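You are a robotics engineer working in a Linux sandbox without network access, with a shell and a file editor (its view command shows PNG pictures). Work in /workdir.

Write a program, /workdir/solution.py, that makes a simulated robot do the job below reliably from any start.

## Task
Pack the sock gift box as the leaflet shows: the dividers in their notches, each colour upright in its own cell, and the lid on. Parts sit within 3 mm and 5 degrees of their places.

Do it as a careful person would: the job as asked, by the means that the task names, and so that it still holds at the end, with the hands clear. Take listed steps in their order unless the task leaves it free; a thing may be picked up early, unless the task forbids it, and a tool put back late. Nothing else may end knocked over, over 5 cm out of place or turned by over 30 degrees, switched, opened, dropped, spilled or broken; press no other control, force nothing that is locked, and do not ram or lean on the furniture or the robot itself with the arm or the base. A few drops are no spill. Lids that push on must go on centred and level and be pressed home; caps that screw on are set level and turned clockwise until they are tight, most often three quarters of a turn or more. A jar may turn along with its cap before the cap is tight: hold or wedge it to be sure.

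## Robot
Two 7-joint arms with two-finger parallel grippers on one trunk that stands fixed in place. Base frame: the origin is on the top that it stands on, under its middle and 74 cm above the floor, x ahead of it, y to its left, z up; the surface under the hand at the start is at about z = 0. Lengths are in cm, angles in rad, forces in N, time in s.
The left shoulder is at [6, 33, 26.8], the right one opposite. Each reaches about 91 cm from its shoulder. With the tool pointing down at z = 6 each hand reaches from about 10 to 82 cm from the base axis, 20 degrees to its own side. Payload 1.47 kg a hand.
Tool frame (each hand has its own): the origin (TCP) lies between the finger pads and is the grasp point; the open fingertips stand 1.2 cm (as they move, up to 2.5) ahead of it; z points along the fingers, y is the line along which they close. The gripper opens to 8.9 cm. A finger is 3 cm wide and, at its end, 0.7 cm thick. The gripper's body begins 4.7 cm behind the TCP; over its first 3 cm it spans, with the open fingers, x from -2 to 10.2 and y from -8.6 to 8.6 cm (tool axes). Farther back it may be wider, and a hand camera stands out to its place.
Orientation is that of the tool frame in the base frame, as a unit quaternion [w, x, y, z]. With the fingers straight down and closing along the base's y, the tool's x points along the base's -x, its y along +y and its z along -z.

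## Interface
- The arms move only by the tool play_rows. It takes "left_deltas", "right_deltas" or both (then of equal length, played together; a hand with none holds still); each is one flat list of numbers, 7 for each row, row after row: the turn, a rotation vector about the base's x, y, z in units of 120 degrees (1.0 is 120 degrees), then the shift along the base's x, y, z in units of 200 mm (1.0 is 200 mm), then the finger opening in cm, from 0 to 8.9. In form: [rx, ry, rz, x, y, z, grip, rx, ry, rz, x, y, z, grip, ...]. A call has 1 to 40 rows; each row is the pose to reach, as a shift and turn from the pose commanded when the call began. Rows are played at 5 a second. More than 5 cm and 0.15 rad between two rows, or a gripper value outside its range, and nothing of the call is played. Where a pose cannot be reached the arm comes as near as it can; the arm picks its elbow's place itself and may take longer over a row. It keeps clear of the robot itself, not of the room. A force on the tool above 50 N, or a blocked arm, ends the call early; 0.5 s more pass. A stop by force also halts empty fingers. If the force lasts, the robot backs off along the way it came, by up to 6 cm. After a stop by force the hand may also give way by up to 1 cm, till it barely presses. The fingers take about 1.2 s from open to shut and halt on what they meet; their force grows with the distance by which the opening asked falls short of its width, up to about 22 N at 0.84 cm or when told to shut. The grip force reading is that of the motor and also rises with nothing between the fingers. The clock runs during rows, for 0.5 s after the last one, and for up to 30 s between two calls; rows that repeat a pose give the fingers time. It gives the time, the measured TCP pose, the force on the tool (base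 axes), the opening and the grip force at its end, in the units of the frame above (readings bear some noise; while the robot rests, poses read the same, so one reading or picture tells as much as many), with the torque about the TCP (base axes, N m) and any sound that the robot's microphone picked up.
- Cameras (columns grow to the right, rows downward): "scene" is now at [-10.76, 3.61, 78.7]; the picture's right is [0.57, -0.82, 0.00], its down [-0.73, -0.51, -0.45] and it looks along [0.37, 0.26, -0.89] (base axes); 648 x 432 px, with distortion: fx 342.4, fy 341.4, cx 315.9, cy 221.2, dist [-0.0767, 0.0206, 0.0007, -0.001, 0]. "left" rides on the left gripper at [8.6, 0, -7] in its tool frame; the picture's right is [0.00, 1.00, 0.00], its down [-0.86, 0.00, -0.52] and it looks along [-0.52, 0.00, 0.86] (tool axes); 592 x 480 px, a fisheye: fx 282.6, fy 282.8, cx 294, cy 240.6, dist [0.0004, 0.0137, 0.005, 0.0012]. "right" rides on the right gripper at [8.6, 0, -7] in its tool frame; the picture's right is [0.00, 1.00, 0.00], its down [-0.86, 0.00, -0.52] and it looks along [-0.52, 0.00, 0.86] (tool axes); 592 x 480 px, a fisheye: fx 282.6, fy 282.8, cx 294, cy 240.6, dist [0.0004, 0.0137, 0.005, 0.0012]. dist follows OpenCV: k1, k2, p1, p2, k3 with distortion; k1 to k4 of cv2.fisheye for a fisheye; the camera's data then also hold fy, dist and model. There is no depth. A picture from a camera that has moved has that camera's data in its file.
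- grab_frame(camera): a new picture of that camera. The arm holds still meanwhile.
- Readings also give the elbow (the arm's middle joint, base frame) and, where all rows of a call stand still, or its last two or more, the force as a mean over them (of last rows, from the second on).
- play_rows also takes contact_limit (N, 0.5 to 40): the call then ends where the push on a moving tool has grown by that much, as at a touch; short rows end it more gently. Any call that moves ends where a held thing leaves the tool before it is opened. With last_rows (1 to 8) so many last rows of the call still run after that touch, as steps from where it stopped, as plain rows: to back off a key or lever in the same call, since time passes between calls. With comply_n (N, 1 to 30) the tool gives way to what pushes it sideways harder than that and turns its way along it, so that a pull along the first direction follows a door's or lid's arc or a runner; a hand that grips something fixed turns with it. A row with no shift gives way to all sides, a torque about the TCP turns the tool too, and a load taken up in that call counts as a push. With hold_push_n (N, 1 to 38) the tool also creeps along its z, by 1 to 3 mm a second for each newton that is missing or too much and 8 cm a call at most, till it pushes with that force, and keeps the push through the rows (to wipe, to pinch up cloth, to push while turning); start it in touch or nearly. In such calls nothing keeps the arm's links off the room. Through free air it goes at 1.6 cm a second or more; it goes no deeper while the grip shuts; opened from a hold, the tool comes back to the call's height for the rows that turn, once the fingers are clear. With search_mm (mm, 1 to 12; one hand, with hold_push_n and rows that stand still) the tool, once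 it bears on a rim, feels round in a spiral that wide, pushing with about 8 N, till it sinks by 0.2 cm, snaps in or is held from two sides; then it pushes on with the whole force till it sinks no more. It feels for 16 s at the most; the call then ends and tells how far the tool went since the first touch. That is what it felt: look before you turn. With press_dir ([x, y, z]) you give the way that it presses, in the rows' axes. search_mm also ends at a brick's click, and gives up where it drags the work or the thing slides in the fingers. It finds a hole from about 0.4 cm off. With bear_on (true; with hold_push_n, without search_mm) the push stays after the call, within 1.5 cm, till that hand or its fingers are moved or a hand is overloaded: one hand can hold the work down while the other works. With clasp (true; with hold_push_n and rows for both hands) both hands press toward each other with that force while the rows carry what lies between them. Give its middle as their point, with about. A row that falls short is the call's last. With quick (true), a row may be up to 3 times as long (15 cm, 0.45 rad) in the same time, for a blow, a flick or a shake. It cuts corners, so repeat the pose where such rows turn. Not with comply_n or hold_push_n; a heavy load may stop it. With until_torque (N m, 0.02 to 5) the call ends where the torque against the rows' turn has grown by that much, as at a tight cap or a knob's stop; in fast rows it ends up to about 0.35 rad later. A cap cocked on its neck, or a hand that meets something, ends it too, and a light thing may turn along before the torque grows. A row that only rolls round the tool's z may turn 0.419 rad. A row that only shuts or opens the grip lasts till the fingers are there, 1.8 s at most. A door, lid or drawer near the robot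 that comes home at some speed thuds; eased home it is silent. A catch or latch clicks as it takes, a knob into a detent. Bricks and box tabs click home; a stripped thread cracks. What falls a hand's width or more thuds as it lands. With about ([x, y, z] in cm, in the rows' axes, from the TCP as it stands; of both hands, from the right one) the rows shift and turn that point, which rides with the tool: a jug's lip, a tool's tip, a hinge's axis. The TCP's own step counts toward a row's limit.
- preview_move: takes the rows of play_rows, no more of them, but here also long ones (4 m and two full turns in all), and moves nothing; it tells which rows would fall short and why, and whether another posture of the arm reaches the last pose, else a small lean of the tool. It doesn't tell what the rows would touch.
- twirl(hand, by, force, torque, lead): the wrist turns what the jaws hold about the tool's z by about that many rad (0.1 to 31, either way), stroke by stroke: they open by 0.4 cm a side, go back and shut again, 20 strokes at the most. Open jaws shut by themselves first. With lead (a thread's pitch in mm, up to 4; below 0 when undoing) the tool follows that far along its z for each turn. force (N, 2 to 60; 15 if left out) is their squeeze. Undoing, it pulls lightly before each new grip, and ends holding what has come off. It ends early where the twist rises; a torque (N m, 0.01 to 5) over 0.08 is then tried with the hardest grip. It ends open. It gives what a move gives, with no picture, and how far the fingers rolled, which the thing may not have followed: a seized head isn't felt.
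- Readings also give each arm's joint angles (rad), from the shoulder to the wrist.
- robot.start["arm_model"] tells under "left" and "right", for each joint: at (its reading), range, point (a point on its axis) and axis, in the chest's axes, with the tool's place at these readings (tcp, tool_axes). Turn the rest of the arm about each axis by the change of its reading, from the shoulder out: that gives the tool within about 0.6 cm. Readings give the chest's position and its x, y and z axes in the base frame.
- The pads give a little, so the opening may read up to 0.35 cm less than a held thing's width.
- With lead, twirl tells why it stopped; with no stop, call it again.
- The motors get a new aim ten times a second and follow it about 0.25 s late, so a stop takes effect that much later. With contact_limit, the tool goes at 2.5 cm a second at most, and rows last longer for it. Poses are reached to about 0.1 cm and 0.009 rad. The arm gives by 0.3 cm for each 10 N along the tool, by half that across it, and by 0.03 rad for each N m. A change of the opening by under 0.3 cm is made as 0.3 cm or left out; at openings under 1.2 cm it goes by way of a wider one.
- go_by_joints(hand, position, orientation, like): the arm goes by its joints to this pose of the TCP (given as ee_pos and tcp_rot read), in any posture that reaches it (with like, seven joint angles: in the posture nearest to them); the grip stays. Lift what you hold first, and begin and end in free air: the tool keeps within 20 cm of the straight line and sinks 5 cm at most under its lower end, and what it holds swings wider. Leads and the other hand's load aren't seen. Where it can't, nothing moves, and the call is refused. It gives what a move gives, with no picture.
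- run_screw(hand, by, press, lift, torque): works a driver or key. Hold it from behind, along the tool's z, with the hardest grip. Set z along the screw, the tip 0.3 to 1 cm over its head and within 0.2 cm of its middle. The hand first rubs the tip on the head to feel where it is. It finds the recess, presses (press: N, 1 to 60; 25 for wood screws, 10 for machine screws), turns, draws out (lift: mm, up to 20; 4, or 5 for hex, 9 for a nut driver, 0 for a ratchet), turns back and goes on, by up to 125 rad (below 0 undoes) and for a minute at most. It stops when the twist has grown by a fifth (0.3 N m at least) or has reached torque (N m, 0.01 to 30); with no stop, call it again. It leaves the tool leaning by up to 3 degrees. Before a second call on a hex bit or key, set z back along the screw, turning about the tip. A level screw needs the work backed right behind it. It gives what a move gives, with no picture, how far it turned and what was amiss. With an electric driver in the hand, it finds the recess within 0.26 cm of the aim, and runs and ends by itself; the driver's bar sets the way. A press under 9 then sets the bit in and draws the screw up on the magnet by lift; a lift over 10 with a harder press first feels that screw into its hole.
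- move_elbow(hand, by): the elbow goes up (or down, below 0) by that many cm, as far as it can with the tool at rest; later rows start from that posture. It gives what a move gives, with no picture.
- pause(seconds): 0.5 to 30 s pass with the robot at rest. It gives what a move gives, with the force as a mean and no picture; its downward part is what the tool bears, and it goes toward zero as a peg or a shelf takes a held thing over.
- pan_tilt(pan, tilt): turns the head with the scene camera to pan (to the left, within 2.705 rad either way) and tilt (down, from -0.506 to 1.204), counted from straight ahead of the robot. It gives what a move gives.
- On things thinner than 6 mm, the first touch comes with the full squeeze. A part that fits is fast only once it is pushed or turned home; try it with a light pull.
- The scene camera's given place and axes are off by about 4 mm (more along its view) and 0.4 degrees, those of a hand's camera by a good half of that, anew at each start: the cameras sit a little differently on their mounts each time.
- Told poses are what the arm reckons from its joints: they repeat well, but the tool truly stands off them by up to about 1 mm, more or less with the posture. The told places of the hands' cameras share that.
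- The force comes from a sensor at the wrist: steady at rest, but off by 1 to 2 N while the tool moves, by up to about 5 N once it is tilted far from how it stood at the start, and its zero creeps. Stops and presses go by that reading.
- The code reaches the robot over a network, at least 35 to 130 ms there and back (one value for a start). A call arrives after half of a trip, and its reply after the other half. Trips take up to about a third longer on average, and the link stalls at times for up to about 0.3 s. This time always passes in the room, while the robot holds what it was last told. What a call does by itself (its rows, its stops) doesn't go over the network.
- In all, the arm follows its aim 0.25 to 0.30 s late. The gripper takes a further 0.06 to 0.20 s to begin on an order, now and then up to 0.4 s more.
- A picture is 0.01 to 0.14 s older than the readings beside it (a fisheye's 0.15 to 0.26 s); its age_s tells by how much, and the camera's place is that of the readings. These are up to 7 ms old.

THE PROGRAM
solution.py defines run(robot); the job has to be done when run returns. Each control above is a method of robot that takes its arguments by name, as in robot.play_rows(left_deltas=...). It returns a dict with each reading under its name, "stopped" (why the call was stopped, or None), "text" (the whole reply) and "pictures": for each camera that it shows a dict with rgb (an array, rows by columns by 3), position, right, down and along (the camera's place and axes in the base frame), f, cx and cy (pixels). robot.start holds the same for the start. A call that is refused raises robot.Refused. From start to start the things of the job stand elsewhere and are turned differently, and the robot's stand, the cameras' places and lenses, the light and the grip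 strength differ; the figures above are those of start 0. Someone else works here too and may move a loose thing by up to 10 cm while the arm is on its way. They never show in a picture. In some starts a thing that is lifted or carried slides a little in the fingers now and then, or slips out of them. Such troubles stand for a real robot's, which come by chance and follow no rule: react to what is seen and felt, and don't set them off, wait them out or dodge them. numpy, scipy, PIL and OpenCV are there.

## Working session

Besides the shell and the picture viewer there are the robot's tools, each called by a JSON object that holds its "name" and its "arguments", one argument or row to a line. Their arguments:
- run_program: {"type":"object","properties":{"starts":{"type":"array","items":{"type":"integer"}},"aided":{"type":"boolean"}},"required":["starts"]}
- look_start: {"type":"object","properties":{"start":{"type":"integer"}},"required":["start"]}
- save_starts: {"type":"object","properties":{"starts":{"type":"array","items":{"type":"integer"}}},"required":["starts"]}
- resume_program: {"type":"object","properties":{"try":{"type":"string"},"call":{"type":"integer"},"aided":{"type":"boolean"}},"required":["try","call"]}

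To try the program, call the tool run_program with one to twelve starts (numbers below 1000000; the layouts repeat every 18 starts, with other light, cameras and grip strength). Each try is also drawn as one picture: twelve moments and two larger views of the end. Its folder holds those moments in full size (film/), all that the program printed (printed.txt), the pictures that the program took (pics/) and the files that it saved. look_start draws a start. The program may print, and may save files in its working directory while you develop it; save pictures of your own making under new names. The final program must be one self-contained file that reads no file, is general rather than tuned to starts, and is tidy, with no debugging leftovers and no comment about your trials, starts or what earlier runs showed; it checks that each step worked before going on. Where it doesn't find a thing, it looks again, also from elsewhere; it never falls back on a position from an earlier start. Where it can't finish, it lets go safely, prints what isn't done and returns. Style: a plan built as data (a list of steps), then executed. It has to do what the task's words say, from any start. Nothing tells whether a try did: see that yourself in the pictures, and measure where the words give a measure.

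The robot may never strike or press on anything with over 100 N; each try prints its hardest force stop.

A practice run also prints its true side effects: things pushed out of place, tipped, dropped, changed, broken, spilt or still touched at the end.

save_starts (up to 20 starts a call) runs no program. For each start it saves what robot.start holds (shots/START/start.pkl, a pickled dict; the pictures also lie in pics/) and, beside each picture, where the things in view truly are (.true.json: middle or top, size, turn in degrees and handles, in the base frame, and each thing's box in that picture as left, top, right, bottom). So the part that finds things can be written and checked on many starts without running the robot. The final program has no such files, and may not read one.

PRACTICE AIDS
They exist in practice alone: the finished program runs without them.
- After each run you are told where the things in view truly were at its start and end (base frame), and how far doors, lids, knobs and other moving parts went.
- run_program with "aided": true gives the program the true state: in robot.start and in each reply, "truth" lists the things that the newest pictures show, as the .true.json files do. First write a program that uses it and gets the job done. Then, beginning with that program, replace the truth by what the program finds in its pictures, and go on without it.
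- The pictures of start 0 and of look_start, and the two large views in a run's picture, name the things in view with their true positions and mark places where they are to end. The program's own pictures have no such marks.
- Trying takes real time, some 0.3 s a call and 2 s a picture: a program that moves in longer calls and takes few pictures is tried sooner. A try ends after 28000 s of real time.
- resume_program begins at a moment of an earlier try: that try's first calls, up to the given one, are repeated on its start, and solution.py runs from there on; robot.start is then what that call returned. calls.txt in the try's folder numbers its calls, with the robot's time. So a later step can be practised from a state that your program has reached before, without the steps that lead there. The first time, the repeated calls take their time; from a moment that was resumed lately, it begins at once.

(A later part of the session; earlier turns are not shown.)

```bash
cd /workdir && cat src/d_arm.py && cat src/z_dev.py
```

```text
# ------------------------------------------------------------------ the arms


class Trouble(Exception):
    """Something did not go as planned; the step looks afresh and tries again."""


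class Arm:
    """One arm. It moves in polar coordinates round its own base, so that the wrist never has to wind past its stop.

    `reach` is the range of the wrist's distance from the base, `twist` the middle of the range of the hand's
    heading, counted from the direction in which the arm points."""

    def __init__(self, robot, name, reach, twist, rest):
        self.robot, self.name, self.reach, self.twist = robot, name, reach, twist
        self.base = np.add(robot.start["arm_model"][name]["point"][0], robot.start["chest position"])[:2]
        self.rest = self.from_polar([*rest, twist, 0, 0])
        self.eye = Eye()
        self.read(robot.start)
        self.aim, self.opening, self.rest_joints = self.tool, WIDE, None
        self.holding, self.held_width = None, 0

    def read(self, reply):
        w, x, y, z = reply[self.name + "_tcp_rot"]
        self.tool = pose(reply[self.name + "_ee_pos"], Rotation.from_quat([x, y, z, w]).as_rotvec())
        self.width, self.joints = reply[self.name + "_grip_width"], reply[self.name + "_joint angles"]

    def polar(self, tool):
        """Distance, direction, height, heading from that direction, and lean about two axes."""
        dx, dy = tool[:2, 3] - self.base
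        direction = np.arctan2(dy, dx)
        turn = tool @ inverse(tool_down(0, 0, 0))
        heading = np.arctan2(turn[1, 0] - turn[0, 1], turn[0, 0] + turn[1, 1])
        lean = turn_of(flat(0, 0, 0, -heading) @ turn)[:2]
        return np.array([np.hypot(dx, dy), direction, tool[2, 3], self.twist + wrap(heading - direction - self.twist), *lean])

    def from_polar(self, p):
        x, y = self.base + p[0] * np.array([np.cos(p[1]), np.sin(p[1])])
        return flat(x, y, p[2], p[1] + p[3]) @ pose(turn=(p[4], p[5], 0)) @ tool_down(0, 0, 0)

    def above(self, point, height, twist):
        """The pose over a point, or as near to it as the arm reaches with ease."""
        distance, direction = self.polar(tool_down(*point))[:2]
        distance = np.clip(distance, self.reach[0] + 7, self.reach[1] - 7)
        return self.from_polar([distance, direction, height, self.twist + twist, 0, 0])

    def strain(self, tool):
        """How awkward a pose is for the arm: 0 if easy, infinite if out of reach."""
        distance = np.linalg.norm(place(tool, -WRIST * Z)[:2] - self.base)
        spare = min(distance - self.reach[0], self.reach[1] - distance)
        wound = abs(self.polar(tool)[3] - self.twist)
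        if spare < 0 or wound > 2.9:
            return np.inf
        return max(0, 1 - spare / 3) + max(0, wound - 2.2)

    def path(self, targets, step, turn):
        """Poses from the present aim through the targets, at most `step` cm and `turn` rad apart."""
        poses, a = [], self.polar(self.aim)
        for b in map(self.polar, targets):
            d = b - a
            length = np.linalg.norm([d[0], d[1] * max(a[0], b[0]), d[2]])
            angle = np.hypot(d[1] + d[3], np.hypot(d[4], d[5])) + abs(d[1] + d[3]) * np.hypot(d[4], d[5]) / 4
            count = int(np.ceil(max(length / step, angle / turn, 1)))
            poses += [self.from_polar(a + d * k / count) for k in range(1, count + 1)]
            a = b
        return poses

    def rows(self, poses):
        values = [[*turn_of(T @ inverse(self.aim)) / np.radians(120), *(T[:3, 3] - self.aim[:3, 3]) / 20, self.opening]
                  for T in poses]
        return {self.name + "_deltas": np.ravel(values).tolist()}

    def reaches(self, *targets):
        """Whether the robot itself reckons that it can pass through these poses."""
        reply = self.robot.preview_move(**self.rows(self.path(targets, 25, 0.9)))
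        return "fall short" not in reply["text"]

    def move(self, *targets, step=3.5, touch=None):
        """Moves through the targets and comes to rest; with `touch` (N) only until it meets something.
        Tells whether it arrived."""
        poses = self.path(targets, step, 0.12)
        poses += poses[-1:] * 2
        while poses:
            count = 40 if all(apart(T, self.aim)[1] < 2.8 for T in poses[:40]) else 23
            batch, poses = poses[:count], poses[count:]
            reply = self.robot.play_rows(**self.rows(batch), **({"contact_limit": touch} if touch else {}))
            self.read(reply)
            if self.holding and ("left the tool" in (reply["stopped"] or "") or self.width < self.held_width / 2):
                lost, self.holding, self.aim = self.holding, None, self.tool
                lost.lose(self.tool)
                note("SLIP", lost.name, self.name, self.tool[:3, 3])
                raise Trouble(f"the {lost.name} slipped from the fingers")
            if reply["stopped"] or any("out of reach" in key for key in reply):
                row = min(batch, key=lambda T: apart(T, self.tool)[0])
                on_line = touch and apart(row, self.tool)[0] < 0.5
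                self.aim = raised(row, self.tool[2, 3] - row[2, 3]) if on_line else self.tool
                return False
            self.aim = batch[-1]
        if len(targets) > 1:
            self.aim = between(self.aim, self.tool, 0.25)
        return True

    def over(self, target, height):
        """The way to a pose: up to that height, across, and down."""
        return [raised(T, max(0, height - T[2, 3])) for T in (self.aim, target)] + [target]

    def travel(self, target, height=CLEAR):
        if not self.move(*self.over(target, height)):
            raise Trouble(f"the {self.name} arm was stopped on its way")

    def feel_way(self, *targets):
        if not self.move(*targets, step=0.5, touch=5):
            raise Trouble(f"the {self.name} hand met something")

    def set_opening(self, opening):
        self.opening, self.holding = opening, None
        self.move(self.aim)

    def grip(self, part, width):
        self.set_opening(0)
        found = self.width
        if abs(found - width) > 0.2:
            self.let_go(found + 1.5)
            raise Trouble(f"the grip on the {part.name} was {found} cm wide")
        self.holding, self.held_width = part, found

    def let_go(self, opening):
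        """Eases the grip first, since a light thing can follow one finger through the first stroke."""
        self.set_opening(min(self.width + 0.4, WIDE))
        self.set_opening(min(opening, WIDE))

    def rise(self, height):
        if self.aim[2, 3] < height:
            self.move(raised(self.aim, height - self.aim[2, 3]), step=1.5)

    def take_posture(self, target, joints):
        x, y, z, w = Rotation.from_matrix(target[:3, :3]).as_quat()
        self.read(self.robot.go_by_joints(hand=self.name, position=target[:3, 3].tolist(),
                                          orientation=[float(v) for v in (w, x, y, z)], like=joints))
        self.aim = target if apart(target, self.tool)[0] < 0.3 else self.tool

    def rests(self):
        return apart(self.aim, self.rest)[0] < 1

    def go_to_rest(self):
        """Out of the way, by its joints if the hand is level or cannot go straight. The elbow drifts as the arm works,
        so it also takes its first posture again."""
        if not self.rests() and (tilt_of(self.aim) < 2 or not self.move(*self.over(self.rest, CLEAR))):
            self.rise(33)
        if np.abs(np.subtract(self.joints, self.rest_joints)).max() > 0.3:
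            self.take_posture(self.rest, self.rest_joints)

    def look(self):
        picture = self.robot.grab_frame(camera=self.name)["pictures"][self.name]
        return View(picture, self.eye, [place(self.tool, piece) for piece in finger_pieces(self.width)])


# ---- development only
import pickle as _pickle, time as _time
class _Note:
    r = None; lines = []; seeks = []; hook = None; limit = 900
    def __call__(s, *a):
        if s.r is not None: s.lines.append(' '.join([str(len(s.r._log) - 1)] + [str(x).replace('array', '').replace('np.float64', '') for x in a]))
    def eyes(s, p): _pickle.dump({c: (e.mount, e.table) for c, e in dict(left=p.left.eye, right=p.right.eye, scene=p.eye).items()}, open('eyes.pkl', 'wb'))
    def backdrop(s, p): cv2.imwrite('backdrop.png', np.uint8(np.clip(p.backdrop * 20 + 128, 0, 255))[::-1, ::-1])
    def preview(s, arm, a, b): s('  preview fails', arm.name, arm.polar(a), arm.polar(b), s.r._log[-1][2]['text'][22:150])
    def truth(s, part, P):
        c = place(P, [0, 0, dict(Divider=1.9, Roll=3.1, Lid=3.2)[type(part).__name__]])
        L = [t for l in s.r._log[-3:] if isinstance(l[2], dict) for t in l[2].get('truth', []) if part.name in t['name']]
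        if not L: return ''
        t = min(L[::-1], key=lambda t: np.linalg.norm(c - t['centre']))
        return f"err {c - t['centre']} tilt {t['tilt']} vs {np.degrees(tilt_of(P)):.1f}"
    def in_hand(s, part, arm, P, G):
        D = inverse(arm.tool) @ P @ inverse(G); a = np.degrees(turn_of(D)[1])
        s('  SLID' if abs(a) > 1.5 or abs(D[2, 3]) > .25 else '  in hand', D[:3, 3], '%.1f' % a, s.truth(part, P))
    def check(s, part, seat, P):
        s('  check', None if P is None else ((inverse(seat) @ P)[:3, 3], s.truth(part, P)))
    def seek(s, p, part, views, site):
        T = [(t['centre'], t['yaw'], t['tilt']) for t in s.r.truth if part.name in t['name'] and np.linalg.norm(np.subtract(t['centre'], site)[:2]) < 25 and t['centre'][2] != 2.3]
        P = part.pose
        s('  SEEK', part.name, site, None if P is None else (place(P, [0, 0, dict(Divider=1.9, Roll=3.1, Lid=3.2)[type(part).__name__]]), round(np.degrees(tilt_of(P)))), 'truth', T)
        s.seeks.append(dict(i=len(s.r._log) - 1, name=part.name, site=site, others=p.others(part), box=p.box.pose)); _pickle.dump(s.seeks, open('seeks.pkl', 'wb'))
note = _Note()
class _Logged:
    def __init__(s, robot):
        s._r, s.start, s.Refused, s._log = robot, robot.start, robot.Refused, []
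        s.truth = {}
        if 'arm_model' not in s.start:
            s.start = dict(robot.pause(seconds=0.5), arm_model={h: dict(point=[[6, y, -26.8]]) for h, y in (('left', 33), ('right', -33))})
        s._note('start', {}, s.start)
    def _note(s, name, kw, rep):
        s._log.append((name, kw, {k: ({c: {a: b for a, b in p.items() if a != 'rgb'} for c, p in v.items()} if k == 'pictures' else v) for k, v in rep.items()}))
        if rep.get('truth'): s.truth = rep['truth']
    def __getattr__(s, name):
        def call(**kw):
            if len(s._log) > note.limit: raise SystemError('too many calls')
            try:
                rep = (note.hook and note.hook(s._r, name, kw)) or getattr(s._r, name)(**kw)
            except s.Refused as e:
                s._log.append((name, kw, str(e))); raise
            s._note(name, kw, rep)
            return rep
        return call
_run = run
def run(robot):
    np.set_printoptions(precision=2, suppress=True, linewidth=200)
    note.r = r = _Logged(robot); note.lines = []; note.seeks = []
    try:
        _run(r)
    finally:
        _pickle.dump(r._log, open('log.pkl', 'wb')); open('notes.txt', 'w').write('\n'.join(note.lines) + '\n')
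        print('cpu %.0f' % _time.process_time())
```

```bash
cd /workdir && cat src/a_core.py src/b_fit.py
```

```text
import itertools

import cv2
import numpy as np
from scipy.spatial.transform import Rotation

# ---------------------------------------------------------------- geometry

X, Y, Z = np.eye(3)


def unit(v):
    return v / np.maximum(np.linalg.norm(v, axis=-1, keepdims=True), 1e-9)


def wrap(angle, period=2 * np.pi):
    return (angle + period / 2) % period - period / 2


def pose(shift=(0, 0, 0), turn=(0, 0, 0)):
    """A 4 x 4 pose from a shift and a rotation vector."""
    T = np.eye(4)
    T[:3, :3] = cv2.Rodrigues(np.array(turn, float))[0]
    T[:3, 3] = shift
    return T


def flat(x, y, z=0.0, yaw=0.0):
    return pose((x, y, z), (0, 0, yaw))


def inverse(T):
    return np.linalg.inv(T)


def place(T, points):
    return np.asarray(points, float) @ T[:3, :3].T + T[:3, 3]


def place_all(poses, points):
    """The points as each of many poses places them."""
    return points @ poses[:, :3, :3].transpose(0, 2, 1) + poses[:, None, :3, 3]


def changed(T, frame, changes):
    """T shifted and turned in that frame by each row of `changes`."""
    steps = np.tile(np.eye(4), (len(changes), 1, 1))
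    steps[:, :3, 3], steps[:, :3, :3] = changes[:, :3], Rotation.from_rotvec(changes[:, 3:]).as_matrix()
    return frame @ steps @ inverse(frame) @ T


def turn_of(T):
    return Rotation.from_matrix(T[:3, :3]).as_rotvec()


def yaw_of(T):
    return np.arctan2(T[1, 0], T[0, 0])


def tilt_of(T):
    """The angle between T's z axis and straight up."""
    return np.arccos(np.clip(T[2, 2], -1, 1))


def raised(T, by):
    return pose((0, 0, by)) @ T


def backed(T, by):
    return T @ pose((0, 0, -by))


def apart(A, B):
    """Distance (cm) and angle (rad) between two poses."""
    return np.linalg.norm(A[:3, 3] - B[:3, 3]), np.linalg.norm(turn_of(A @ inverse(B)))


def turned_alike(A, B):
    return (A[:3, :3] * B[:3, :3]).sum() > 1 + 2 * np.cos(0.4)


def between(A, B, share):
    change = inverse(A) @ B
    return A @ pose(share * change[:3, 3], share * turn_of(change))


def tool_down(x, y, z, heading=0.0, lean=0.0):
    """Fingers down; the hand camera looks along the heading, and the fingers lean that way."""
    return flat(x, y, z, heading) @ pose(turn=(0, np.pi - lean, 0))


def level_grid(height, step, centre=(25, 20), half=(33, 56)):
    """Points of a level plane, by default over the table in front of the robot; rows run along x, columns along y."""
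    xs, ys = (c + step * np.arange(-round(h / step), round(h / step) + 1) for c, h in zip(centre, half))
    return np.stack(np.meshgrid(xs, ys, [height], indexing="ij"), -1)[:, :, 0]


GROUND = level_grid(0, 1)


def on_map(values, points):
    """What a map laid out like GROUND holds under these points."""
    cells = np.int32(np.round(points[:, :2] - GROUND[0, 0, :2]))
    return values[tuple(np.clip(cells, 0, np.subtract(values.shape, 1)).T)]


# ------------------------------------------------------------ the hand (cm, tool frame)

WIDE = 8.9      # the widest opening
WRIST = 25.0    # how far the wrist lies behind the grasp point
CLEAR = 17.0    # at this height of the grasp point, the fingers pass over everything


def lattice(*axes):
    return np.array(list(itertools.product(*axes)), float)


def fingertip(opening):
    return 2.5 - 1.3 * (max(opening, 0) / WIDE) ** 2.5


def finger_pieces(opening):
    """Points on the convex pieces of both fingers: tip, shank and link."""
    tip, inner, across = fingertip(opening), opening / 2, (-1.5, 0, 1.5)
    pieces = [lattice(across, (inner, inner + 0.7), (tip, tip - 0.9, tip - 1.7)),
              lattice(across, (inner, inner + 1.15), (tip - 1.7, tip - 3.3, tip - 5)),
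              np.vstack([lattice(across, (inner + 0.3, inner + 1.9), [tip - 4.5]),
                         lattice(across, (inner + 0.3, max(5.5, inner + 4)), [-4.7])])]
    return [piece * [1, side, 1] for piece in pieces for side in (1, -1)]


HAND_BODY = np.vstack([lattice((-2, 2), (-8.6, -4, 0, 4, 8.6), (-4.7, -7.7)), lattice((6, 10.2), (-2.5, 2.5), (-4.7, -9)),
                       lattice((-4, 4), (-4, 4), (-10, -17, -WRIST))])


# ------------------------------------------------------------------ pictures


class Eye:
    """What is learnt about one camera: how it sits on its mount and how it shows the table."""

    def __init__(self):
        self.mount = np.zeros(6)
        self.table = None


class View:
    """One picture. Its colours are taken relative to the table's, which cancels light and colour cast."""

    def __init__(self, picture, eye, fingers=()):
        self.lens, self.eye, self.on_hand = picture, eye, picture["model"] == "fisheye"
        self.told = np.eye(4)
        axes = np.array([picture["right"], picture["down"], picture["along"]], float).T
        self.told[:3, :3] = Rotation.from_matrix(axes).as_matrix()
        self.told[:3, 3] = picture["position"]
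        raw = cv2.GaussianBlur(picture["rgb"].astype(np.float32), (0, 0), 0.6) + 1
        self.shows = self._unhidden(raw.shape[:2], fingers)
        self.rgb = raw / self._table_colour(raw)
        self.tone = self._tone(self.rgb)
        bright = np.log(self.rgb.sum(-1))
        self.relief = (bright - cv2.GaussianBlur(bright, (0, 0), 3)) * self.shows

    def _unhidden(self, shape, fingers):
        """1 where the picture shows the room, 0 where it shows the camera's own hand or the rim of its lens."""
        shows = np.ones(shape, np.float32)
        for piece in fingers:
            cv2.fillConvexPoly(shows, cv2.convexHull(np.int32(self.project(piece).round())), 0)
        if self.on_hand:
            rows, columns = np.indices(shape)
            shows[np.hypot(columns - self.lens["cx"], rows - self.lens["cy"]) > 1.08 * self.lens["f"]] = 0
            shows[rows > self.lens["cy"] + 0.6 * self.lens["f"]] = 0
        return cv2.erode(shows, np.ones((7, 7)), borderValue=0)

    @staticmethod
    def _tone(rgb):
        """Log ratios red : green and green : blue, and log brightness."""
        r, g, b = np.moveaxis(np.log(rgb), -1, 0)
        return np.stack([r - g, g - b, (r + g + b) / 3], -1)

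    def _table_colour(self, raw):
        eye = self.eye
        seen = self.at(raw, level_grid(0, 0.5, (28, 20), (26, 46))).reshape(-1, 3)
        seen = seen[seen.min(1) > 8]
        hue = self._tone(seen)[:, :2]
        if eye.table is None:
            browns = np.arange(0.12, 0.6, 0.02)
            count = cv2.GaussianBlur(np.histogram2d(*hue.T, bins=[browns, browns])[0], (0, 0), 1)
            commonest = browns[list(np.unravel_index(count.argmax(), count.shape))] + 0.01
            eye.table = np.median(seen[np.abs(hue - commonest).max(1) < 0.05], 0)
        bare = seen[np.abs(hue - self._tone(eye.table)[:2]).max(1) < 0.06]
        gain = np.median(bare.sum(1)) / eye.table.sum() if len(bare) > 200 else 1.0
        return (eye.table * gain).astype(np.float32)

    def camera(self, mount=None):
        mount = self.eye.mount if mount is None else mount
        return self.told @ pose(mount[:3], mount[3:])

    def position(self):
        return self.camera()[:3, 3]

    def project(self, points, camera=None):
        camera = self.camera() if camera is None else camera
        x, y, z = np.moveaxis((points - camera[:3, 3]) @ camera[:3, :3], -1, 0)
        lens = self.lens
        k = lens["dist"]
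        if lens["model"] == "fisheye":
            r = np.maximum(np.hypot(x, y), 1e-9)
            t = np.minimum(np.arctan2(r, z), 1.5)
            s = t * (1 + t ** 2 * (k[0] + t ** 2 * (k[1] + t ** 2 * (k[2] + t ** 2 * k[3])))) / r
            u, v = x * s, y * s
        else:
            a, b = x / np.maximum(z, 1e-3), y / np.maximum(z, 1e-3)
            r2 = np.minimum(a * a + b * b, 3.0)
            s = 1 + r2 * (k[0] + r2 * (k[1] + r2 * k[4]))
            u = a * s + 2 * k[2] * a * b + k[3] * (r2 + 2 * a * a)
            v = b * s + k[2] * (r2 + 2 * b * b) + 2 * k[3] * a * b
        return np.stack([lens["f"] * u + lens["cx"], lens["fy"] * v + lens["cy"]], -1)

    @staticmethod
    def sample(image, pixels):
        grid = np.clip(pixels, -9, 2000).astype(np.float32)
        grid = grid.reshape(-1, pixels.shape[-2], 2)
        out = cv2.remap(image, grid, None, cv2.INTER_LINEAR)
        return out.reshape(pixels.shape[:-1] + image.shape[2:])

    def at(self, image, points):
        """The image's values where these points of the room show."""
        return self.sample(image, self.project(points))

    def from_above(self, image, height, step):
        """The image laid onto the level plane at that height."""
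        return self.at(image, level_grid(height, step))

    def like(self, colour):
        """How well each pixel matches a colour, from 0 to 1."""
        mean, spread = TONES[colour]
        return self.shows * np.exp(-(((self.tone - np.float32(mean)) / np.float32(spread)) ** 2).sum(-1) ** 2 / 4)


# -------------------------------------------------- fitting outlines to pictures
# An outline is an array (n, 3, 3): points on edges, each with a neighbour along
# its edge and a neighbour just outside the face that the edge bounds.


def edge(a, b, outward, step=0.35):
    a, b = np.array(a, float), np.array(b, float)
    n = max(2, int(np.linalg.norm(b - a) / step))
    points = a + (np.arange(n)[:, None] + 0.5) / n * (b - a)
    return np.stack([points, points + 0.05 * unit(b - a), points + 0.05 * np.array(outward, float)], 1)


def strip(a, b, width, step=0.35):
    """Both long edges of a level strip."""
    a, b = np.array(a, float), np.array(b, float)
    side = np.cross(Z, unit(b - a))
    return np.concatenate([edge(a + s * width / 2 * side, b + s * width / 2 * side, s * side, step) for s in (1, -1)])


def crosswise(outline):
    """Which points lie on edges that do not run along x."""
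    return np.abs(outline[:, 1, 0] - outline[:, 0, 0]) < 0.01


class Evidence:
    """An outline in one picture. `model(x)` gives the outline in the base frame and the camera's pose
    for the unknowns x. The grey `field` falls across the edges, by `contrast` at least."""

    def __init__(self, view, field, model, contrast=0.12):
        self.view, self.field, self.model, self.contrast = view, field, model, contrast

    def seek(self, x, reach):
        """Looks for each edge within `reach` pixels of where x puts it."""
        at, along, out = np.moveaxis(self.view.project(*self.model(x)), 1, 0)
        along = unit(along - at)
        normal = along[:, ::-1] * [1, -1]
        self.normal = normal * np.where(((out - at) * normal).sum(1) < 0, -1, 1)[:, None]
        steps = np.arange(-reach - 1.5, reach + 1.6, 0.5)
        line = at[:, None] + steps[:, None] * self.normal[:, None]
        values = sum(self.view.sample(self.field, line + s * along[:, None]) for s in (-1, 0, 1)) / 3
        fall, steps = values[:, :-4] - values[:, 4:], steps[2:-2]
        peak = (fall[:, 1:-1] >= fall[:, :-2]) & (fall[:, 1:-1] > fall[:, 2:])
        strength = peak * np.minimum(fall[:, 1:-1], 4 * self.contrast)
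        best = (strength / (1 + (steps[1:-1] / reach) ** 2)).argmax(1) + 1
        before, top, after = (fall[np.arange(len(at)), best + d] for d in (-1, 0, 1))
        offset = steps[best] + 0.25 * np.clip((after - before) / np.maximum(2 * top - before - after, 1e-6), -1, 1)
        self.inside = self.view.sample(self.view.shows, at) > 0.5
        self.found = self.inside & (strength[np.arange(len(at)), best - 1] > self.contrast)
        self.marks = at + offset[:, None] * self.normal

    def misses(self, x):
        outline, camera = self.model(x)
        return ((self.view.project(outline[:, 0], camera) - self.marks) * self.normal).sum(1)

    def hits(self, x):
        return self.found & (np.abs(self.misses(x)) < 1.0)


def fit(evidence, spread, reaches=(7, 4, 2, 2), start=None):
    """The unknowns that lay all outlines onto their edges; `spread` is how far from zero each may well be."""
    spread = np.array(spread, float)
    x = np.zeros(len(spread)) if start is None else np.array(start, float)
    for reach in reaches:
        for e in evidence:
            e.seek(x, reach)
        found = np.concatenate([e.found for e in evidence])
        misses = lambda x: np.concatenate([e.misses(x) for e in evidence])[found]
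        r = misses(x)
        slope = np.stack([(misses(x + d) - r) / 1e-4 for d in 1e-4 * np.eye(len(x))], 1)
        step = np.zeros(len(x))
        for scale in reach * np.array([0.6, 0.4, 0.3, 0.25, 0.25]):
            weighted = slope.T / (1 + ((r + slope @ step) / scale) ** 2) ** 2
            step = -np.linalg.solve(weighted @ slope + np.diag(spread ** -2), weighted @ r + x / spread ** 2)
        x = x + step
    return x


def align(edges, views, guess, frame, spread, starts=((0,) * 6,)):
    """The pose near the guess that suits the pictures best, and how well they bear it out, from 0 to 1.

    The pose may shift and turn in `frame` by about `spread`. `edges(view, pose)` gives an outline and its field."""
    free = np.flatnonzero(spread)
    basis, spread = np.eye(6)[free], np.array(spread)[free]

    def moved(x):
        change = x @ basis
        return frame @ pose(change[:3], change[3:]) @ inverse(frame) @ guess

    def evidence_in(view, outline, field):
        return Evidence(view, field, lambda x: (place(moved(x), outline), view.camera()), 0.1)

    shown = [edges(view, guess) for view in views]
    evidence = [evidence_in(view, *both) for view, both in zip(views, shown)]
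    across = np.concatenate([crosswise(outline) for outline, _ in shown])
    results = []
    for start in starts:
        x = fit(evidence, spread, (6, 4, 3, 2, 2), fit(evidence[:1], spread, (9, 5), basis @ start))
        hits, inside = np.concatenate([e.hits(x) for e in evidence]), np.concatenate([e.inside for e in evidence])
        sides, ends = (hits[m].sum() / max(inside[m].sum(), least) for m, least in ((~across, 20), (across, 8)))
        results.append((sides + ends / 2, moved(x), min(sides, 2.2 * ends) if across.any() else sides))
    return max(results, key=lambda result: result[0])[1:]


def sweep(score, guess, frame, spans, steps):
    """The best pose and its score, on a grid of shifts and turns in that frame and then on finer ones round the best."""
    counts, steps = np.round(np.divide(spans, steps)), np.array(steps, float)
    for _ in range(3):
        poses = changed(guess, frame, lattice(*(step * np.arange(-n, n + 1) for n, step in zip(counts, steps))))
        scores = score(poses)
        guess, counts, steps = poses[scores.argmax()], np.minimum(counts, 3), steps / 2.5
    return guess, scores.max()


def evolve(score, poses):
    """The best pose and its score, found by scattering ever closer round the best of a crowd of poses."""
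    chance = np.random.default_rng(0)
    for reach in np.geomspace(0.8, 0.04, 14):
        best = poses[np.argsort(score(poses))[-40:]]
        changes = chance.normal(size=(800, 6)) * chance.random((800, 6)) * reach * [2, 1, 1, 0.8, 0.25, 0.25]
        poses = np.concatenate([best, np.repeat(best, 20, 0) @ changed(np.eye(4), np.eye(4), changes)])
    scores = score(poses)
    return poses[scores.argmax()], scores.max()


def search(layers, free, pattern, size, step, yaws):
    """The best match of a pattern in images laid out by View.from_above, as a pose on the table and a score.

    Only what a map marks as `free` counts. `pattern(u, v)` gives, for each image, its weights at points of
    its own frame within `size` of its middle."""
    layers = [layer * cv2.resize(np.float32(free), layer.shape[::-1]) for layer in layers]
    gx, gy, _ = np.moveaxis(level_grid(0, step, (0, 0), (size, size)), -1, 0)
    places, matches = level_grid(0, step).reshape(-1, 3), []
    for yaw in yaws:
        c, s = np.cos(yaw), np.sin(yaw)
        score = sum(cv2.filter2D(np.float32(layer), -1, np.float32(kernel), borderType=cv2.BORDER_CONSTANT)
                    for layer, kernel in zip(layers, pattern(c * gx + s * gy, c * gy - s * gx)))
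        matches.append((flat(*places[score.argmax()], yaw), score.max()))
    return max(matches, key=lambda match: match[1])


def share(mask):
    """Weights that take the mean over a mask."""
    return mask / max(mask.sum(), 1e-6)


def off_rectangle(u, v, half_u, half_v):
    """Distance outside a rectangle, negative inside."""
    du, dv = np.abs(u) - half_u, np.abs(v) - half_v
    return np.hypot(np.maximum(du, 0), np.maximum(dv, 0)) + np.minimum(np.maximum(du, dv), 0)


def likeness(samples, reference):
    """Correlation of each set of samples (points by channels) with the reference."""
    a, b = (s - s.mean(-2, keepdims=True) for s in (samples, reference))
    return (a * b).sum((-1, -2)) / np.sqrt((a * a).sum((-1, -2)) * (b * b).sum((-1, -2)) + 1e-6)


def thin_lines(view, field, height, step):
    """Where the field stands out in lines up to about 6 mm wide, seen from above."""
    fine = view.from_above(field, height, step / 3)
    lines = cv2.morphologyEx(fine, cv2.MORPH_TOPHAT, cv2.getStructuringElement(cv2.MORPH_ELLIPSE, (9, 9)))
    lines = cv2.dilate(np.clip(lines / 0.45, 0, 1), np.ones((3, 3)))
    return cv2.resize(lines, level_grid(height, step).shape[1::-1], interpolation=cv2.INTER_AREA)
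```

```bash
cd /workdir && cat src/c_parts.py
```

```text
# --------------------------------------------------------------- the parts (cm)
# Each part's frame lies in the middle of its underside, x along its length. The box's y points away from the robot.
# A shape is (half length, half width, rounding, height); a solid is a pose with a shape.

PITCH, FLOOR, SHOULDER, RIM = 5.8, 0.4, 3.0, 4.4    # cell spacing; heights of the floor, the red wall and the liner
BOX_SHAPE = (12.25, 6.45, 0, RIM)
HALF_TURNS = [flat(0, 0), flat(0, 0, 0, np.pi)]
LEANS = (0, 0.26, -0.26)
SLIDES = [(0, 0, down, 0, tilt, 0) for down in (0, 0.45) for tilt in (0, 0.09, -0.09, 0.2, -0.2)]    # in the tool's frame

COLOURS = ("red", "orange", "yellow", "green", "white", "blue", "pink", "purple")    # back row, then front row, from the left

# Colours relative to the table: middle and spread of View.tone.
TONES = {
    "red": ((0.85, -0.23, -0.45), (0.28, 0.16, 0.9)),
    "orange": ((0.43, 0.5, -0.1), (0.16, 0.22, 0.8)),
    "yellow": ((-0.06, 0.8, 0.0), (0.11, 0.3, 0.8)),
    "green": ((-0.72, 0.22, -0.3), (0.3, 0.25, 1.0)),
    "white": ((-0.21, -0.18, 0.5), (0.1, 0.11, 0.7)),
    "blue": ((-0.52, -0.72, -0.3), (0.25, 0.3, 1.0)),
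    "pink": ((0.24, -0.39, 0.25), (0.18, 0.16, 0.8)),
    "purple": ((0.12, -0.84, -0.35), (0.22, 0.28, 1.0)),
    "liner": ((0.03, 0.4, 0.45), (0.14, 0.2, 0.45)),
    "floor": ((0.92, -0.13, -0.15), (0.25, 0.18, 0.8)),
    "ribbon": ((0.02, 0.6, 0.4), (0.11, 0.24, 0.5)),
    "card": ((-0.16, -0.1, 0.6), (0.1, 0.13, 0.6)),
}

RIM_OUTLINE = np.concatenate(
    [strip([c - 2.3, s * 5.85, RIM], [c + 2.3, s * 5.85, RIM], 0.4) for s in (1, -1) for c in (-8.7, -2.9, 2.9, 8.7)] +
    [strip([s * 11.65, c - 2.3, RIM], [s * 11.65, c + 2.3, RIM], 0.4) for s in (1, -1) for c in (-2.9, 2.9)])


def clearance(points, solids):
    """Distance of each point from the nearest solid, negative inside it."""
    distance = np.full(points.shape[:-1], np.inf)
    for T, (half_u, half_v, rounding, height) in solids:
        u, v, w = np.moveaxis(place(inverse(T), points), -1, 0)
        beside = off_rectangle(u, v, half_u, half_v) - rounding
        distance = np.minimum(distance, off_rectangle(np.maximum(beside + 50, 0), w - height / 2, 50, height / 2))
    return distance


def lies(T):
    return tilt_of(T) > 0.9


def level_change(T, x):
    return T @ flat(x[0], x[1], 0, x[2])


def arc(radius, z, start, end):
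    """Points on a level arc between two angles in degrees."""
    return np.array([(radius * np.cos(a), radius * np.sin(a), z) for a in np.radians(np.linspace(start, end, 7))])


def in_sight(view, points, solids):
    """Which of the points those solids do not hide."""
    rays = points + np.geomspace(0.01, 0.8, 24)[:, None, None] * (view.position() - points)
    return clearance(rays, solids).min(0) > 0.1


class Box:
    """The box, measured by its liner's rim and by the dividers among its `contents`."""

    def __init__(self):
        self.pose, self.contents = None, []

    def solid(self):
        return self.pose, BOX_SHAPE

    def walls(self):
        return ([(self.pose @ flat(0, s * 6.05), (12.25, 0.4, 0, RIM)) for s in (1, -1)] +
                [(self.pose @ flat(s * 11.85, 0), (0.4, 6.45, 0, RIM)) for s in (1, -1)])

    def holds(self, T):
        return clearance(raised(T, 1)[None, :3, 3], [self.solid()])[0] < 0

    def refine(self, view, guess, covers=()):
        """Its pose near the guess, or None. `covers` are solids that may hide some of it."""
        tops = [place(part.seat, part.top) for part in self.contents if isinstance(part, Divider)]
        rolls = [(guess @ part.seat, part.shape) for part in self.contents if isinstance(part, Roll)]
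        outline = np.concatenate([RIM_OUTLINE, *tops])
        outline = outline[in_sight(view, place(guess, outline[:, 0]), rolls + list(covers))]
        rim = Evidence(view, view.rgb[..., 1], lambda x: (place(level_change(guess, x), outline) + x[3] * Z, view.camera()))
        x = fit([rim], [1, 1, 0.1, 0.03 if view.eye.mount.any() else 0.5], (10, 7, 4, 2, 2))
        hits, across = rim.hits(x), crosswise(outline)
        if hits.sum() < max(50, 0.4 * rim.inside.sum()) or min(hits[across].sum(), hits[~across].sum()) < 10:
            return None
        return level_change(guess, x)

    def find(self, view, covers=()):
        def pattern(u, v):
            d = off_rectangle(u, v, 11.65, 5.85)
            return share(np.abs(d) < 0.4) - share(np.abs(d - 1.6) < 0.4), 0.3 * (share(d < -1) - share(np.abs(d - 2.5) < 0.5))

        gold = view.like("liner") * view.rgb[..., 1]
        layers = thin_lines(view, gold, RIM, 0.4), view.from_above(view.like("floor"), RIM, 0.4)
        guess, score = search(layers, [[1]], pattern, 16.5, 0.4, np.radians(np.arange(-180, 0, 2.5)))
        return self.refine(view, guess, covers) if score > 0.2 else None

    def see(self, view, covers=()):
        """Its pose in that view, even if it has been moved, or None."""
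        found = None if self.pose is None else self.refine(view, self.pose, covers)
        return self.find(view, covers) if found is None else found


class Part:
    """Something to pack. `seat` is its place in the box, `pose` where it is, if that is known, else `near` may tell about where.

    Each kind gives its shape, its `width` between the fingers, the openings to take it and to `release` it,
    the height of its underside over the seat for the last look (`approach`), the `turns` that leave it the same,
    the `pushes` (N) that seat it and the `nudges` to try where it does not go in. Its `grips` for the way to its seat,
    and each hand's `lying_grips`, are (cost, tool pose in its own frame); `end_grip` is for taking it over when it lies."""

    turns, lying_grips = HALF_TURNS, {}

    def __init__(self, name, seat):
        self.name, self.seat, self.pose, self.near = name, seat, None, None

    def lose(self, near):
        self.pose, self.near = None, near[:3, 3]

    def fallen(self, T):
        """Whether in that pose it has to be set up again before it can go to its seat."""
        return lies(T)

    def entry(self, grip):
        """The poses over its seat through which it goes in."""
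        return [flat(0, 0, RIM + 0.4 - self.seat[2, 3])]

    def at_grip(self, view, guess):
        """Its pose between the open fingers, or None if it is not there."""
        return guess

    def seated(self, views, seat):
        """Its pose near its seat, or None."""
        return self.refine(views[0], seat)

    def confirmed(self, views, guess):
        """Its pose near the guess if two views agree on it, which shows that the height is right; else None."""
        found = [T for T in (self.refine(view, guess) for view in views) if T is not None]
        return next((A for A, B in itertools.combinations(found, 2) if apart(A, B)[0] < 0.5), None)

    def facing(self, poses, eye):
        """The poses mirrored so that the eye lies on the positive side of each axis."""
        signs = np.sign(np.einsum("nij,ni->nj", poses[:, :3, :3], eye - poses[:, :3, 3]) + 1e-9)
        return poses * np.column_stack([signs, np.ones(len(poses))])[:, None]

    def seek(self, views, site, free, others):
        """Its pose, however it may lie, from several views of a site, or None. It is where a map is `free` and `others` are not.

        Seen `facing`, the points `inside` show its colour and the points `outside` do not; both count from its middle."""
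        fields = [cv2.GaussianBlur(self.showing(view), (0, 0), 0.8) for view in views]
        room = np.array([level_grid(z, 0.25, site[:2], (20, 20)) for z in np.arange(0.2, 13, 0.4)])
        shown = np.min([view.at(field, room) for view, field in zip(views, fields)], 0)
        points = room[shown > 0.4]
        points = points[on_map(free, points) & (clearance(points, others) > 0.3)]
        if len(points) < 30:
            return None

        def score(poses):
            contrast = 0
            for view, field in zip(views, fields):
                faced = self.facing(poses, view.position())
                inside, outside = (view.at(field, place_all(faced, p)).mean(1) for p in (self.inside, self.outside))
                contrast = contrast + (inside - outside) / len(views)
            core = place_all(poses, self.core)
            return contrast - (clearance(core, others) < 0.1).mean(1) - np.maximum(0, -core[..., 2].min(1))

        chance, count = np.random.default_rng(0), 12000
        first, second = points[chance.integers(len(points), size=(2, count))]
        dx, dy, dz = (second - first).T
        angles = np.column_stack([np.arctan2(dy, dx), -np.arctan2(dz, np.hypot(dx, dy)) * chance.random(count),
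                                  chance.uniform(-np.pi, np.pi, count)])
        poses = np.tile(np.eye(4), (count, 1, 1))
        poses[:, :3, :3] = Rotation.from_euler("ZYX", angles).as_matrix()
        poses[:, :3, 3] = first - np.einsum("nij,nj->ni", poses[:, :3, :3], chance.choice(self.inside, count))
        middle, contrast = evolve(score, poses)
        note("    seek %.2f" % contrast, len(points))
        return self.settled(views, middle) if contrast > 0.3 else None

    def in_hand(self, views, guess, tool):
        """Its pose between the fingers, where it may have slid since it was taken, or None."""
        found, support = align(self.edges, views, guess, tool, [0.5, 0.03, 0.5, 0, 0.1, 0.005], SLIDES)
        note("    support %.2f" % support)
        return found if support > 0.4 else None


class Divider(Part):
    HEIGHT, RACK_FLOOR = 3.8, 1.2
    width, opening, release, approach, pushes = 0.3, 2.2, 2.0, 4.8, (4, 7)
    nudges = [(0, 0), (0.1, 0.1), (-0.1, -0.1), (0.1, -0.1), (-0.1, 0.1)]

    def __init__(self, name, seat, length):
        super().__init__(name, seat)
        self.length, self.shape = length, (length / 2, 0.15, 0, self.HEIGHT)
        self.top = np.concatenate([strip([c - 2.4, 0, self.HEIGHT], [c + 2.4, 0, self.HEIGHT], 0.3, 0.25)
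                                   for c in np.arange(3 - length / 2, length / 2 - 2, PITCH)])
        # A short one is held off its middle, where it crosses the long one.
        offsets = {0: 0.2, -2: 0, 2: 0.5, -4: 0.5, 4: 0.8} if length > 3 * PITCH else {2.9: 0, 3.7: 0.3, -2.9: 1, -3.7: 1.2}
        self.grips = [(cost, tool_down(offset, 0, 4.2, 0, lean)) for offset, cost in offsets.items() for lean in LEANS]
        # One that lies flat is taken by its edges.
        self.lying_grips = {"left": [(abs(offset) / 4, pose((offset, 0, 1.9), (roll, 0, 0)) @ tool_down(0, 0, 2.2))
                                     for offset in range(-8, 9, 2) if abs(offset) < length / 2 - 1.5 for roll in (np.pi / 2, -np.pi / 2)]}
        self.end_grip = tool_down(-length / 2, 0, self.HEIGHT / 2, np.pi, -np.pi / 2)
        half, along = length / 2, np.linspace(0.3 - length / 2, length / 2 - 0.3, 12)
        self.core = lattice(along[::3], [0], (-1.5, 1.5))
        self.inside = np.vstack([lattice(along, [0], [1.9]), lattice(along, [0.15], (-1.6, 0, 1.6))])
        self.outside = np.vstack([lattice(along, [-0.45], [2.2]), lattice(along, [0.45], [-2.2]),
                                  lattice((half + 0.4, -half - 0.4), [0], (-1.4, 0, 1.4, 1.9))])

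    def entry(self, grip):
        """The end farther from the grip goes in first, aslant, and leans on the red wall, which leaves the other end room."""
        side = -1 if grip[0, 3] > 0 else 1
        corner = flat(side * self.length / 2, 0)
        return [corner @ pose((side * x, 0, z), (0, side * tilt, 0)) @ inverse(corner) for x, z, tilt in (
            (-0.27, 4.4, 0.14), (-0.27, 1.6, 0.14), (0.26, 1.6, 0.14), (0.45, 2.2, 0), (0.35, 2.2, 0))]

    def showing(self, view):
        return view.like("card") * np.clip(view.rgb[..., 2] * 1.5 - 1.8, 0, 1)

    def settled(self, views, middle):
        """Its pose from that of its middle. If it lies flat, its slots tell which edge is the top."""
        def slots(T):
            points = lattice((-PITCH, 0, PITCH), [0], (2.6, 3, 3.4)) if self.length > 3 * PITCH else lattice([0], [0], (0.4, 0.8, 1.2))
            return min(np.mean([view.at(view.rgb[..., 2], place(T, points + x * X)) for view in views]) for x in np.arange(-0.4, 0.5, 0.1))

        both = [backed(middle @ pose(turn=(roll, 0, 0)), self.HEIGHT / 2) for roll in (0, np.pi)]
        guess = min(both, key=slots if lies(min(both, key=tilt_of)) else tilt_of)
        found, support = align(self.edges, views, guess, guess, [0.5, 0.5, 0.5, 0.1, 0.1, 0.1])
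        note("    support %.2f" % support)
        return found if support > 0.4 else None

    def edges(self, view, T):
        """The top edge without the long one's notches, and the edges that bound it in this view."""
        eye, h, half = place(inverse(T), view.position()), self.HEIGHT, self.length / 2
        side = 0.15 * np.sign(eye[1])
        outline = [self.top]
        if abs(eye[1]) > 3:
            outline.append(edge([-half, side, 0], [half, side, 0], -Z, 0.25))
        for s in (1, -1):
            y, z = (-side, 0) if s * eye[0] > half else (side, h)
            outline.append(edge([s * half, -0.08, z], [s * half, 0.08, z], s * X, 0.019))
            if abs(eye[1]) > 3:
                outline.append(edge([s * half, y, 0.2], [s * half, y, h - 0.3], s * X, 0.25))
        return np.concatenate(outline), 2 * (view.rgb[..., 2] / 2) ** 1.75

    def refine(self, view, guess):
        """Its pose near the guess, at that height and tilt, or None."""
        def top(view, T):
            outline, field = self.edges(view, T)
            return outline[(outline[:, 0, 2] == self.HEIGHT) | (np.abs(outline[:, 0, 1]) < 0.1)], view.rgb[..., 1]

        starts = lattice((0, 0.9, -0.9), *[[0]] * 4, (0, 0.06, -0.06))
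        found, support = align(top, [view], guess, guess, [1, 0.5, 0, 0, 0, 0.05], starts)
        return found if support > 0.55 else None

    def seated(self, views, seat):
        """The notches hide its ends, so only its top is measured."""
        found, support = align(lambda view, T: (self.top, view.rgb[..., 2]), views, seat, seat, [0, 0.1, 0.3, 0, 0.05, 0.01], SLIDES[:3])
        note("    support %.2f" % support)
        return found if support > 0.4 else None

    def find(self, view, free):
        """A divider of this length that stands in the rack."""
        def pattern(u, v):
            on, beside = np.exp(-(v / 0.3) ** 2), np.abs(np.abs(v) - 1.2) < 0.25
            along, beyond = np.abs(u) < self.length / 2, np.abs(np.abs(u) - self.length / 2 - 1.7) < 1.3
            return [share(on * along) - 0.7 * share(beside & along) - 0.9 * share(on * beyond)]

        lines = thin_lines(view, view.rgb[..., 2], self.RACK_FLOOR + self.HEIGHT, 0.33)
        guess, score = search([lines], free, pattern, self.length / 2 + 3.2, 0.33, np.radians(np.arange(-180, 0, 50 / self.length)))
        return self.refine(view, raised(guess, self.RACK_FLOOR)) if score > 0.35 else None


class Roll(Part):
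    """A sock roll, named by its colour. It is measured by the spiral on its top."""

    RADIUS, HEIGHT = 2.4, 6.2
    TOP = np.array([p for p in level_grid(HEIGHT, 0.16, (0, 0), (2, 2)).reshape(-1, 3) if np.hypot(p[0], p[1]) < 1.75])
    SPIRAL = np.exp(1j * (2 * np.pi * np.hypot(TOP[:, 0], TOP[:, 1]) / 0.59 - np.arctan2(TOP[:, 1], TOP[:, 0])))
    shape, width, opening, release, approach, pushes = (0, 0, RADIUS, HEIGHT), 4.8, 7.2, 5.7, 7.0, (5,)
    nudges = [(0, 0), (0.3, 0), (-0.3, 0), (0, 0.3), (0, -0.3)]
    turns = [flat(0, 0, 0, angle) for angle in np.radians(np.arange(0, 360, 15))]
    grips = [(0, tool_down(0, 0, 6.5, 0, lean)) for lean in LEANS]
    relay_grips = [(cost, tool_down(-0.7 * np.sin(lean), 0, z, 0, lean))
                   for z, cost in ((5, 0), (6.7, 1)) for lean in (0, 0.35, -0.35, 0.7, -0.7)]
    lying_grips = {"left": [(0, tool_down(-0.7, 0, 2, 0, np.pi / 2))], "right": [(0, tool_down(0.7, 0, 2, 0, -np.pi / 2))]}
    end_grip = tool_down(0, 0, 6.5)
    core = lattice([0], [0], (-2, 0, 2))
    inside = np.vstack([arc(1.9, 3.1, 0, 360), arc(0.9, 3.1, 0, 360), *(arc(2.3, z, -70, 70) for z in (2.4, 1.3, -1.5, -2.5))])
    outside = np.vstack([arc(2.8, 3.3, 90, 270), arc(2.8, -3.3, -90, 90), lattice([0], (2.8, -2.8), (-2.5, -1.5, 1.5, 2.5))])

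    def fallen(self, T):
        return tilt_of(T) > 0.1 or T[2, 3] > 1

    def showing(self, view):
        return view.like(self.name)

    def facing(self, poses, eye):
        """Also spun round its axis, so that x points towards the eye."""
        poses = super().facing(poses, eye)
        x, y, _ = np.einsum("nij,ni->jn", poses[:, :3, :3], eye - poses[:, :3, 3])
        return poses @ changed(np.eye(4), np.eye(4), np.outer(np.arctan2(y, x), [0, 0, 0, 0, 0, 1]))

    def settled(self, views, middle):
        """Its pose from that of its middle, with its y level."""
        axis = middle[:3, 2] * np.sign(middle[2, 2])
        turned = flat(*middle[:3, 3], np.arctan2(axis[1], axis[0])) @ pose(turn=(0, np.arccos(min(axis[2], 1)), 0))
        found = backed(turned, self.HEIGHT / 2)
        if middle[2, 3] < 2.8 and tilt_of(found) > 1.2:
            return flat(*middle[:2, 3], self.RADIUS, yaw_of(found)) @ backed(pose(turn=(0, np.pi / 2, 0)), self.HEIGHT / 2)
        return found

    def spiral_match(self, view, poses):
        seen = view.at(view.relief, place_all(poses, self.TOP))
        seen -= seen.mean(1, keepdims=True)
        return np.abs(seen @ self.SPIRAL) / np.sqrt(len(self.SPIRAL) / 2 * (seen ** 2 + 1e-5).sum(1))

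    def refine(self, view, guess):
        """Its pose near the guess, at that height and tilt, or None."""
        found, score = sweep(lambda poses: self.spiral_match(view, poses), guess, guess,
                             (2.4, 2.4, 0, 0, 0, 0), (0.12, 0.12, 1, 1, 1, 1))
        tone = np.median(view.at(view.tone, place(found, self.TOP)), 0)
        colour = min(COLOURS, key=lambda name: np.linalg.norm((tone - TONES[name][0]) * [1, 1, 0.3]))
        note("    spiral", round(score, 2), colour, tone)
        return found if score > 0.5 and colour == self.name else None

    def find(self, view, free):
        """Where its colour shows as a disc."""
        def pattern(u, v):
            return [share(np.hypot(u, v) < 2.1) - share(np.abs(np.hypot(u, v) - 3.3) < 0.5)]

        guess, score = search([view.from_above(view.like(self.name), self.HEIGHT, 0.25)], free, pattern, 4, 0.25, [0])
        if score < 0.3:
            return None
        return self.refine(view, guess) if view.on_hand else guess

    def at_grip(self, view, guess):
        """Of a lying one, the camera sees one end; the spiral tells whether that is its top."""
        if lies(guess):
            away, facing = sorted((guess, guess @ pose((0, 0, self.HEIGHT), (0, np.pi, 0))),
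                                  key=lambda T: T[:3, 2] @ (view.position() - T[:3, 3]))
            return away if self.refine(view, facing) is None else facing
        self.sample = view, self.refine(view, guess)
        return self.sample[1]

    def in_hand(self, views, guess, tool):
        """Matches its top and its paper band with the picture from before it was taken."""
        before, stood = self.sample
        eye = place(inverse(stood), before.position())
        side = np.array([(self.RADIUS * np.cos(a), self.RADIUS * np.sin(a), z) for z in np.arange(1.2, 4.7, 0.12)
                         for a in np.arctan2(eye[1], eye[0]) + np.linspace(-0.6, 0.6, 5)])

        def looks(view, poses):
            return view.at(view.relief, place_all(poses, self.TOP))[..., None], view.at(view.tone, place_all(poses, side))[..., :2]

        sight = pose(place(guess, self.HEIGHT * Z))
        across = unit(np.cross(tool[:3, 1], sight[:3, 3] - views[0].position()))
        sight[:3, :3] = np.column_stack([across, tool[:3, 1], np.cross(across, tool[:3, 1])])
        reference = looks(before, stood[None])
        found, score = sweep(lambda poses: sum(map(likeness, looks(views[0], poses), reference)) / 2, guess, sight,
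                             (1.2, 0, 1.05, 0, 0.24, 0), (0.1, 1, 0.15, 1, 0.03, 1))
        note("    match", round(score, 2))
        return found if score > 0.55 else None


class Lid(Part):
    """The clear lid. It is measured by its ribbon and held by its bow."""

    TOP = 4.4
    shape, width, opening, release, approach, pushes = (12.2, 6.4, 0, TOP), 4.0, 7.0, 6.5, 4.4, (4, 10)
    nudges = [(0, 0), (0.2, 0), (-0.2, 0), (0, 0.2), (0, -0.2)]
    grips = [(0, tool_down(0, 0, 6.9, np.pi / 2))]
    core = lattice((-10, 10), (-5, 5), [0])
    inside = np.vstack([lattice((-11.6, -9, -6, -3.5, 3.5, 6, 9, 11.6), (-0.3, 0.3), [0]), lattice((-0.3, 0.3), (-5.8, -3.5, 3.5, 5.8), [0])])
    outside = np.vstack([lattice((-11.6, -8, -4, 4, 8, 11.6), (-1, 1), [0]), lattice((-1, 1), (-5.8, -4, 4, 5.8), [0])])

    def showing(self, view):
        return view.like("ribbon")

    def settled(self, views, middle):
        """Its pose from that of its ribbon's crossing."""
        guess = backed(min((middle @ pose(turn=(roll, 0, 0)) for roll in (0, np.pi)), key=tilt_of), self.TOP)
        found, support = align(self.edges, views, guess, guess, [0.5, 0.5, 0.5, 0.1, 0.1, 0.1])
        return found if support > 0.45 else None

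    def edges(self, view, T):
        z = self.TOP
        outline = [piece for s in (1, -1) for piece in (
            strip([s * 3.2, 0, z], [s * 11.8, 0, z], 1.2), edge([s * 12.25, -0.45, z], [s * 12.25, 0.45, z], s * X, 0.08),
            strip([0, s * 2.8, z], [0, s * 6.1, z], 1.2, 0.2), edge([-0.45, s * 6.45, z], [0.45, s * 6.45, z], s * Y, 0.08))]
        return np.concatenate(outline), view.rgb[..., 1] - view.rgb[..., 2]

    def refine(self, view, guess):
        """Its pose near the guess, at that height and tilt, or None."""
        found, support = align(self.edges, [view], guess, guess, [1, 1, 0.03, 0, 0, 0.1], lattice(*[(0, 0.9, -0.9)] * 2, *[[0]] * 4))
        return found if support > 0.45 else None

    def find(self, view, free):
        def pattern(u, v):
            d = np.minimum(off_rectangle(u, v, 12, 0), off_rectangle(u, v, 0, 6.2))
            away = np.hypot(u, v) > 3.5
            return [0.8 * share(d < 0.55) + 0.2 * share(np.hypot(u, v) < 1.8) - share(away & (np.abs(d - 1.5) < 0.4))]

        gold = view.from_above(view.like("ribbon"), self.TOP, 0.4)
        guess, score = search([gold], free, pattern, 14.5, 0.4, np.radians(np.arange(-180, 0, 3)))
        return self.refine(view, guess) if score > 0.3 else None
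```

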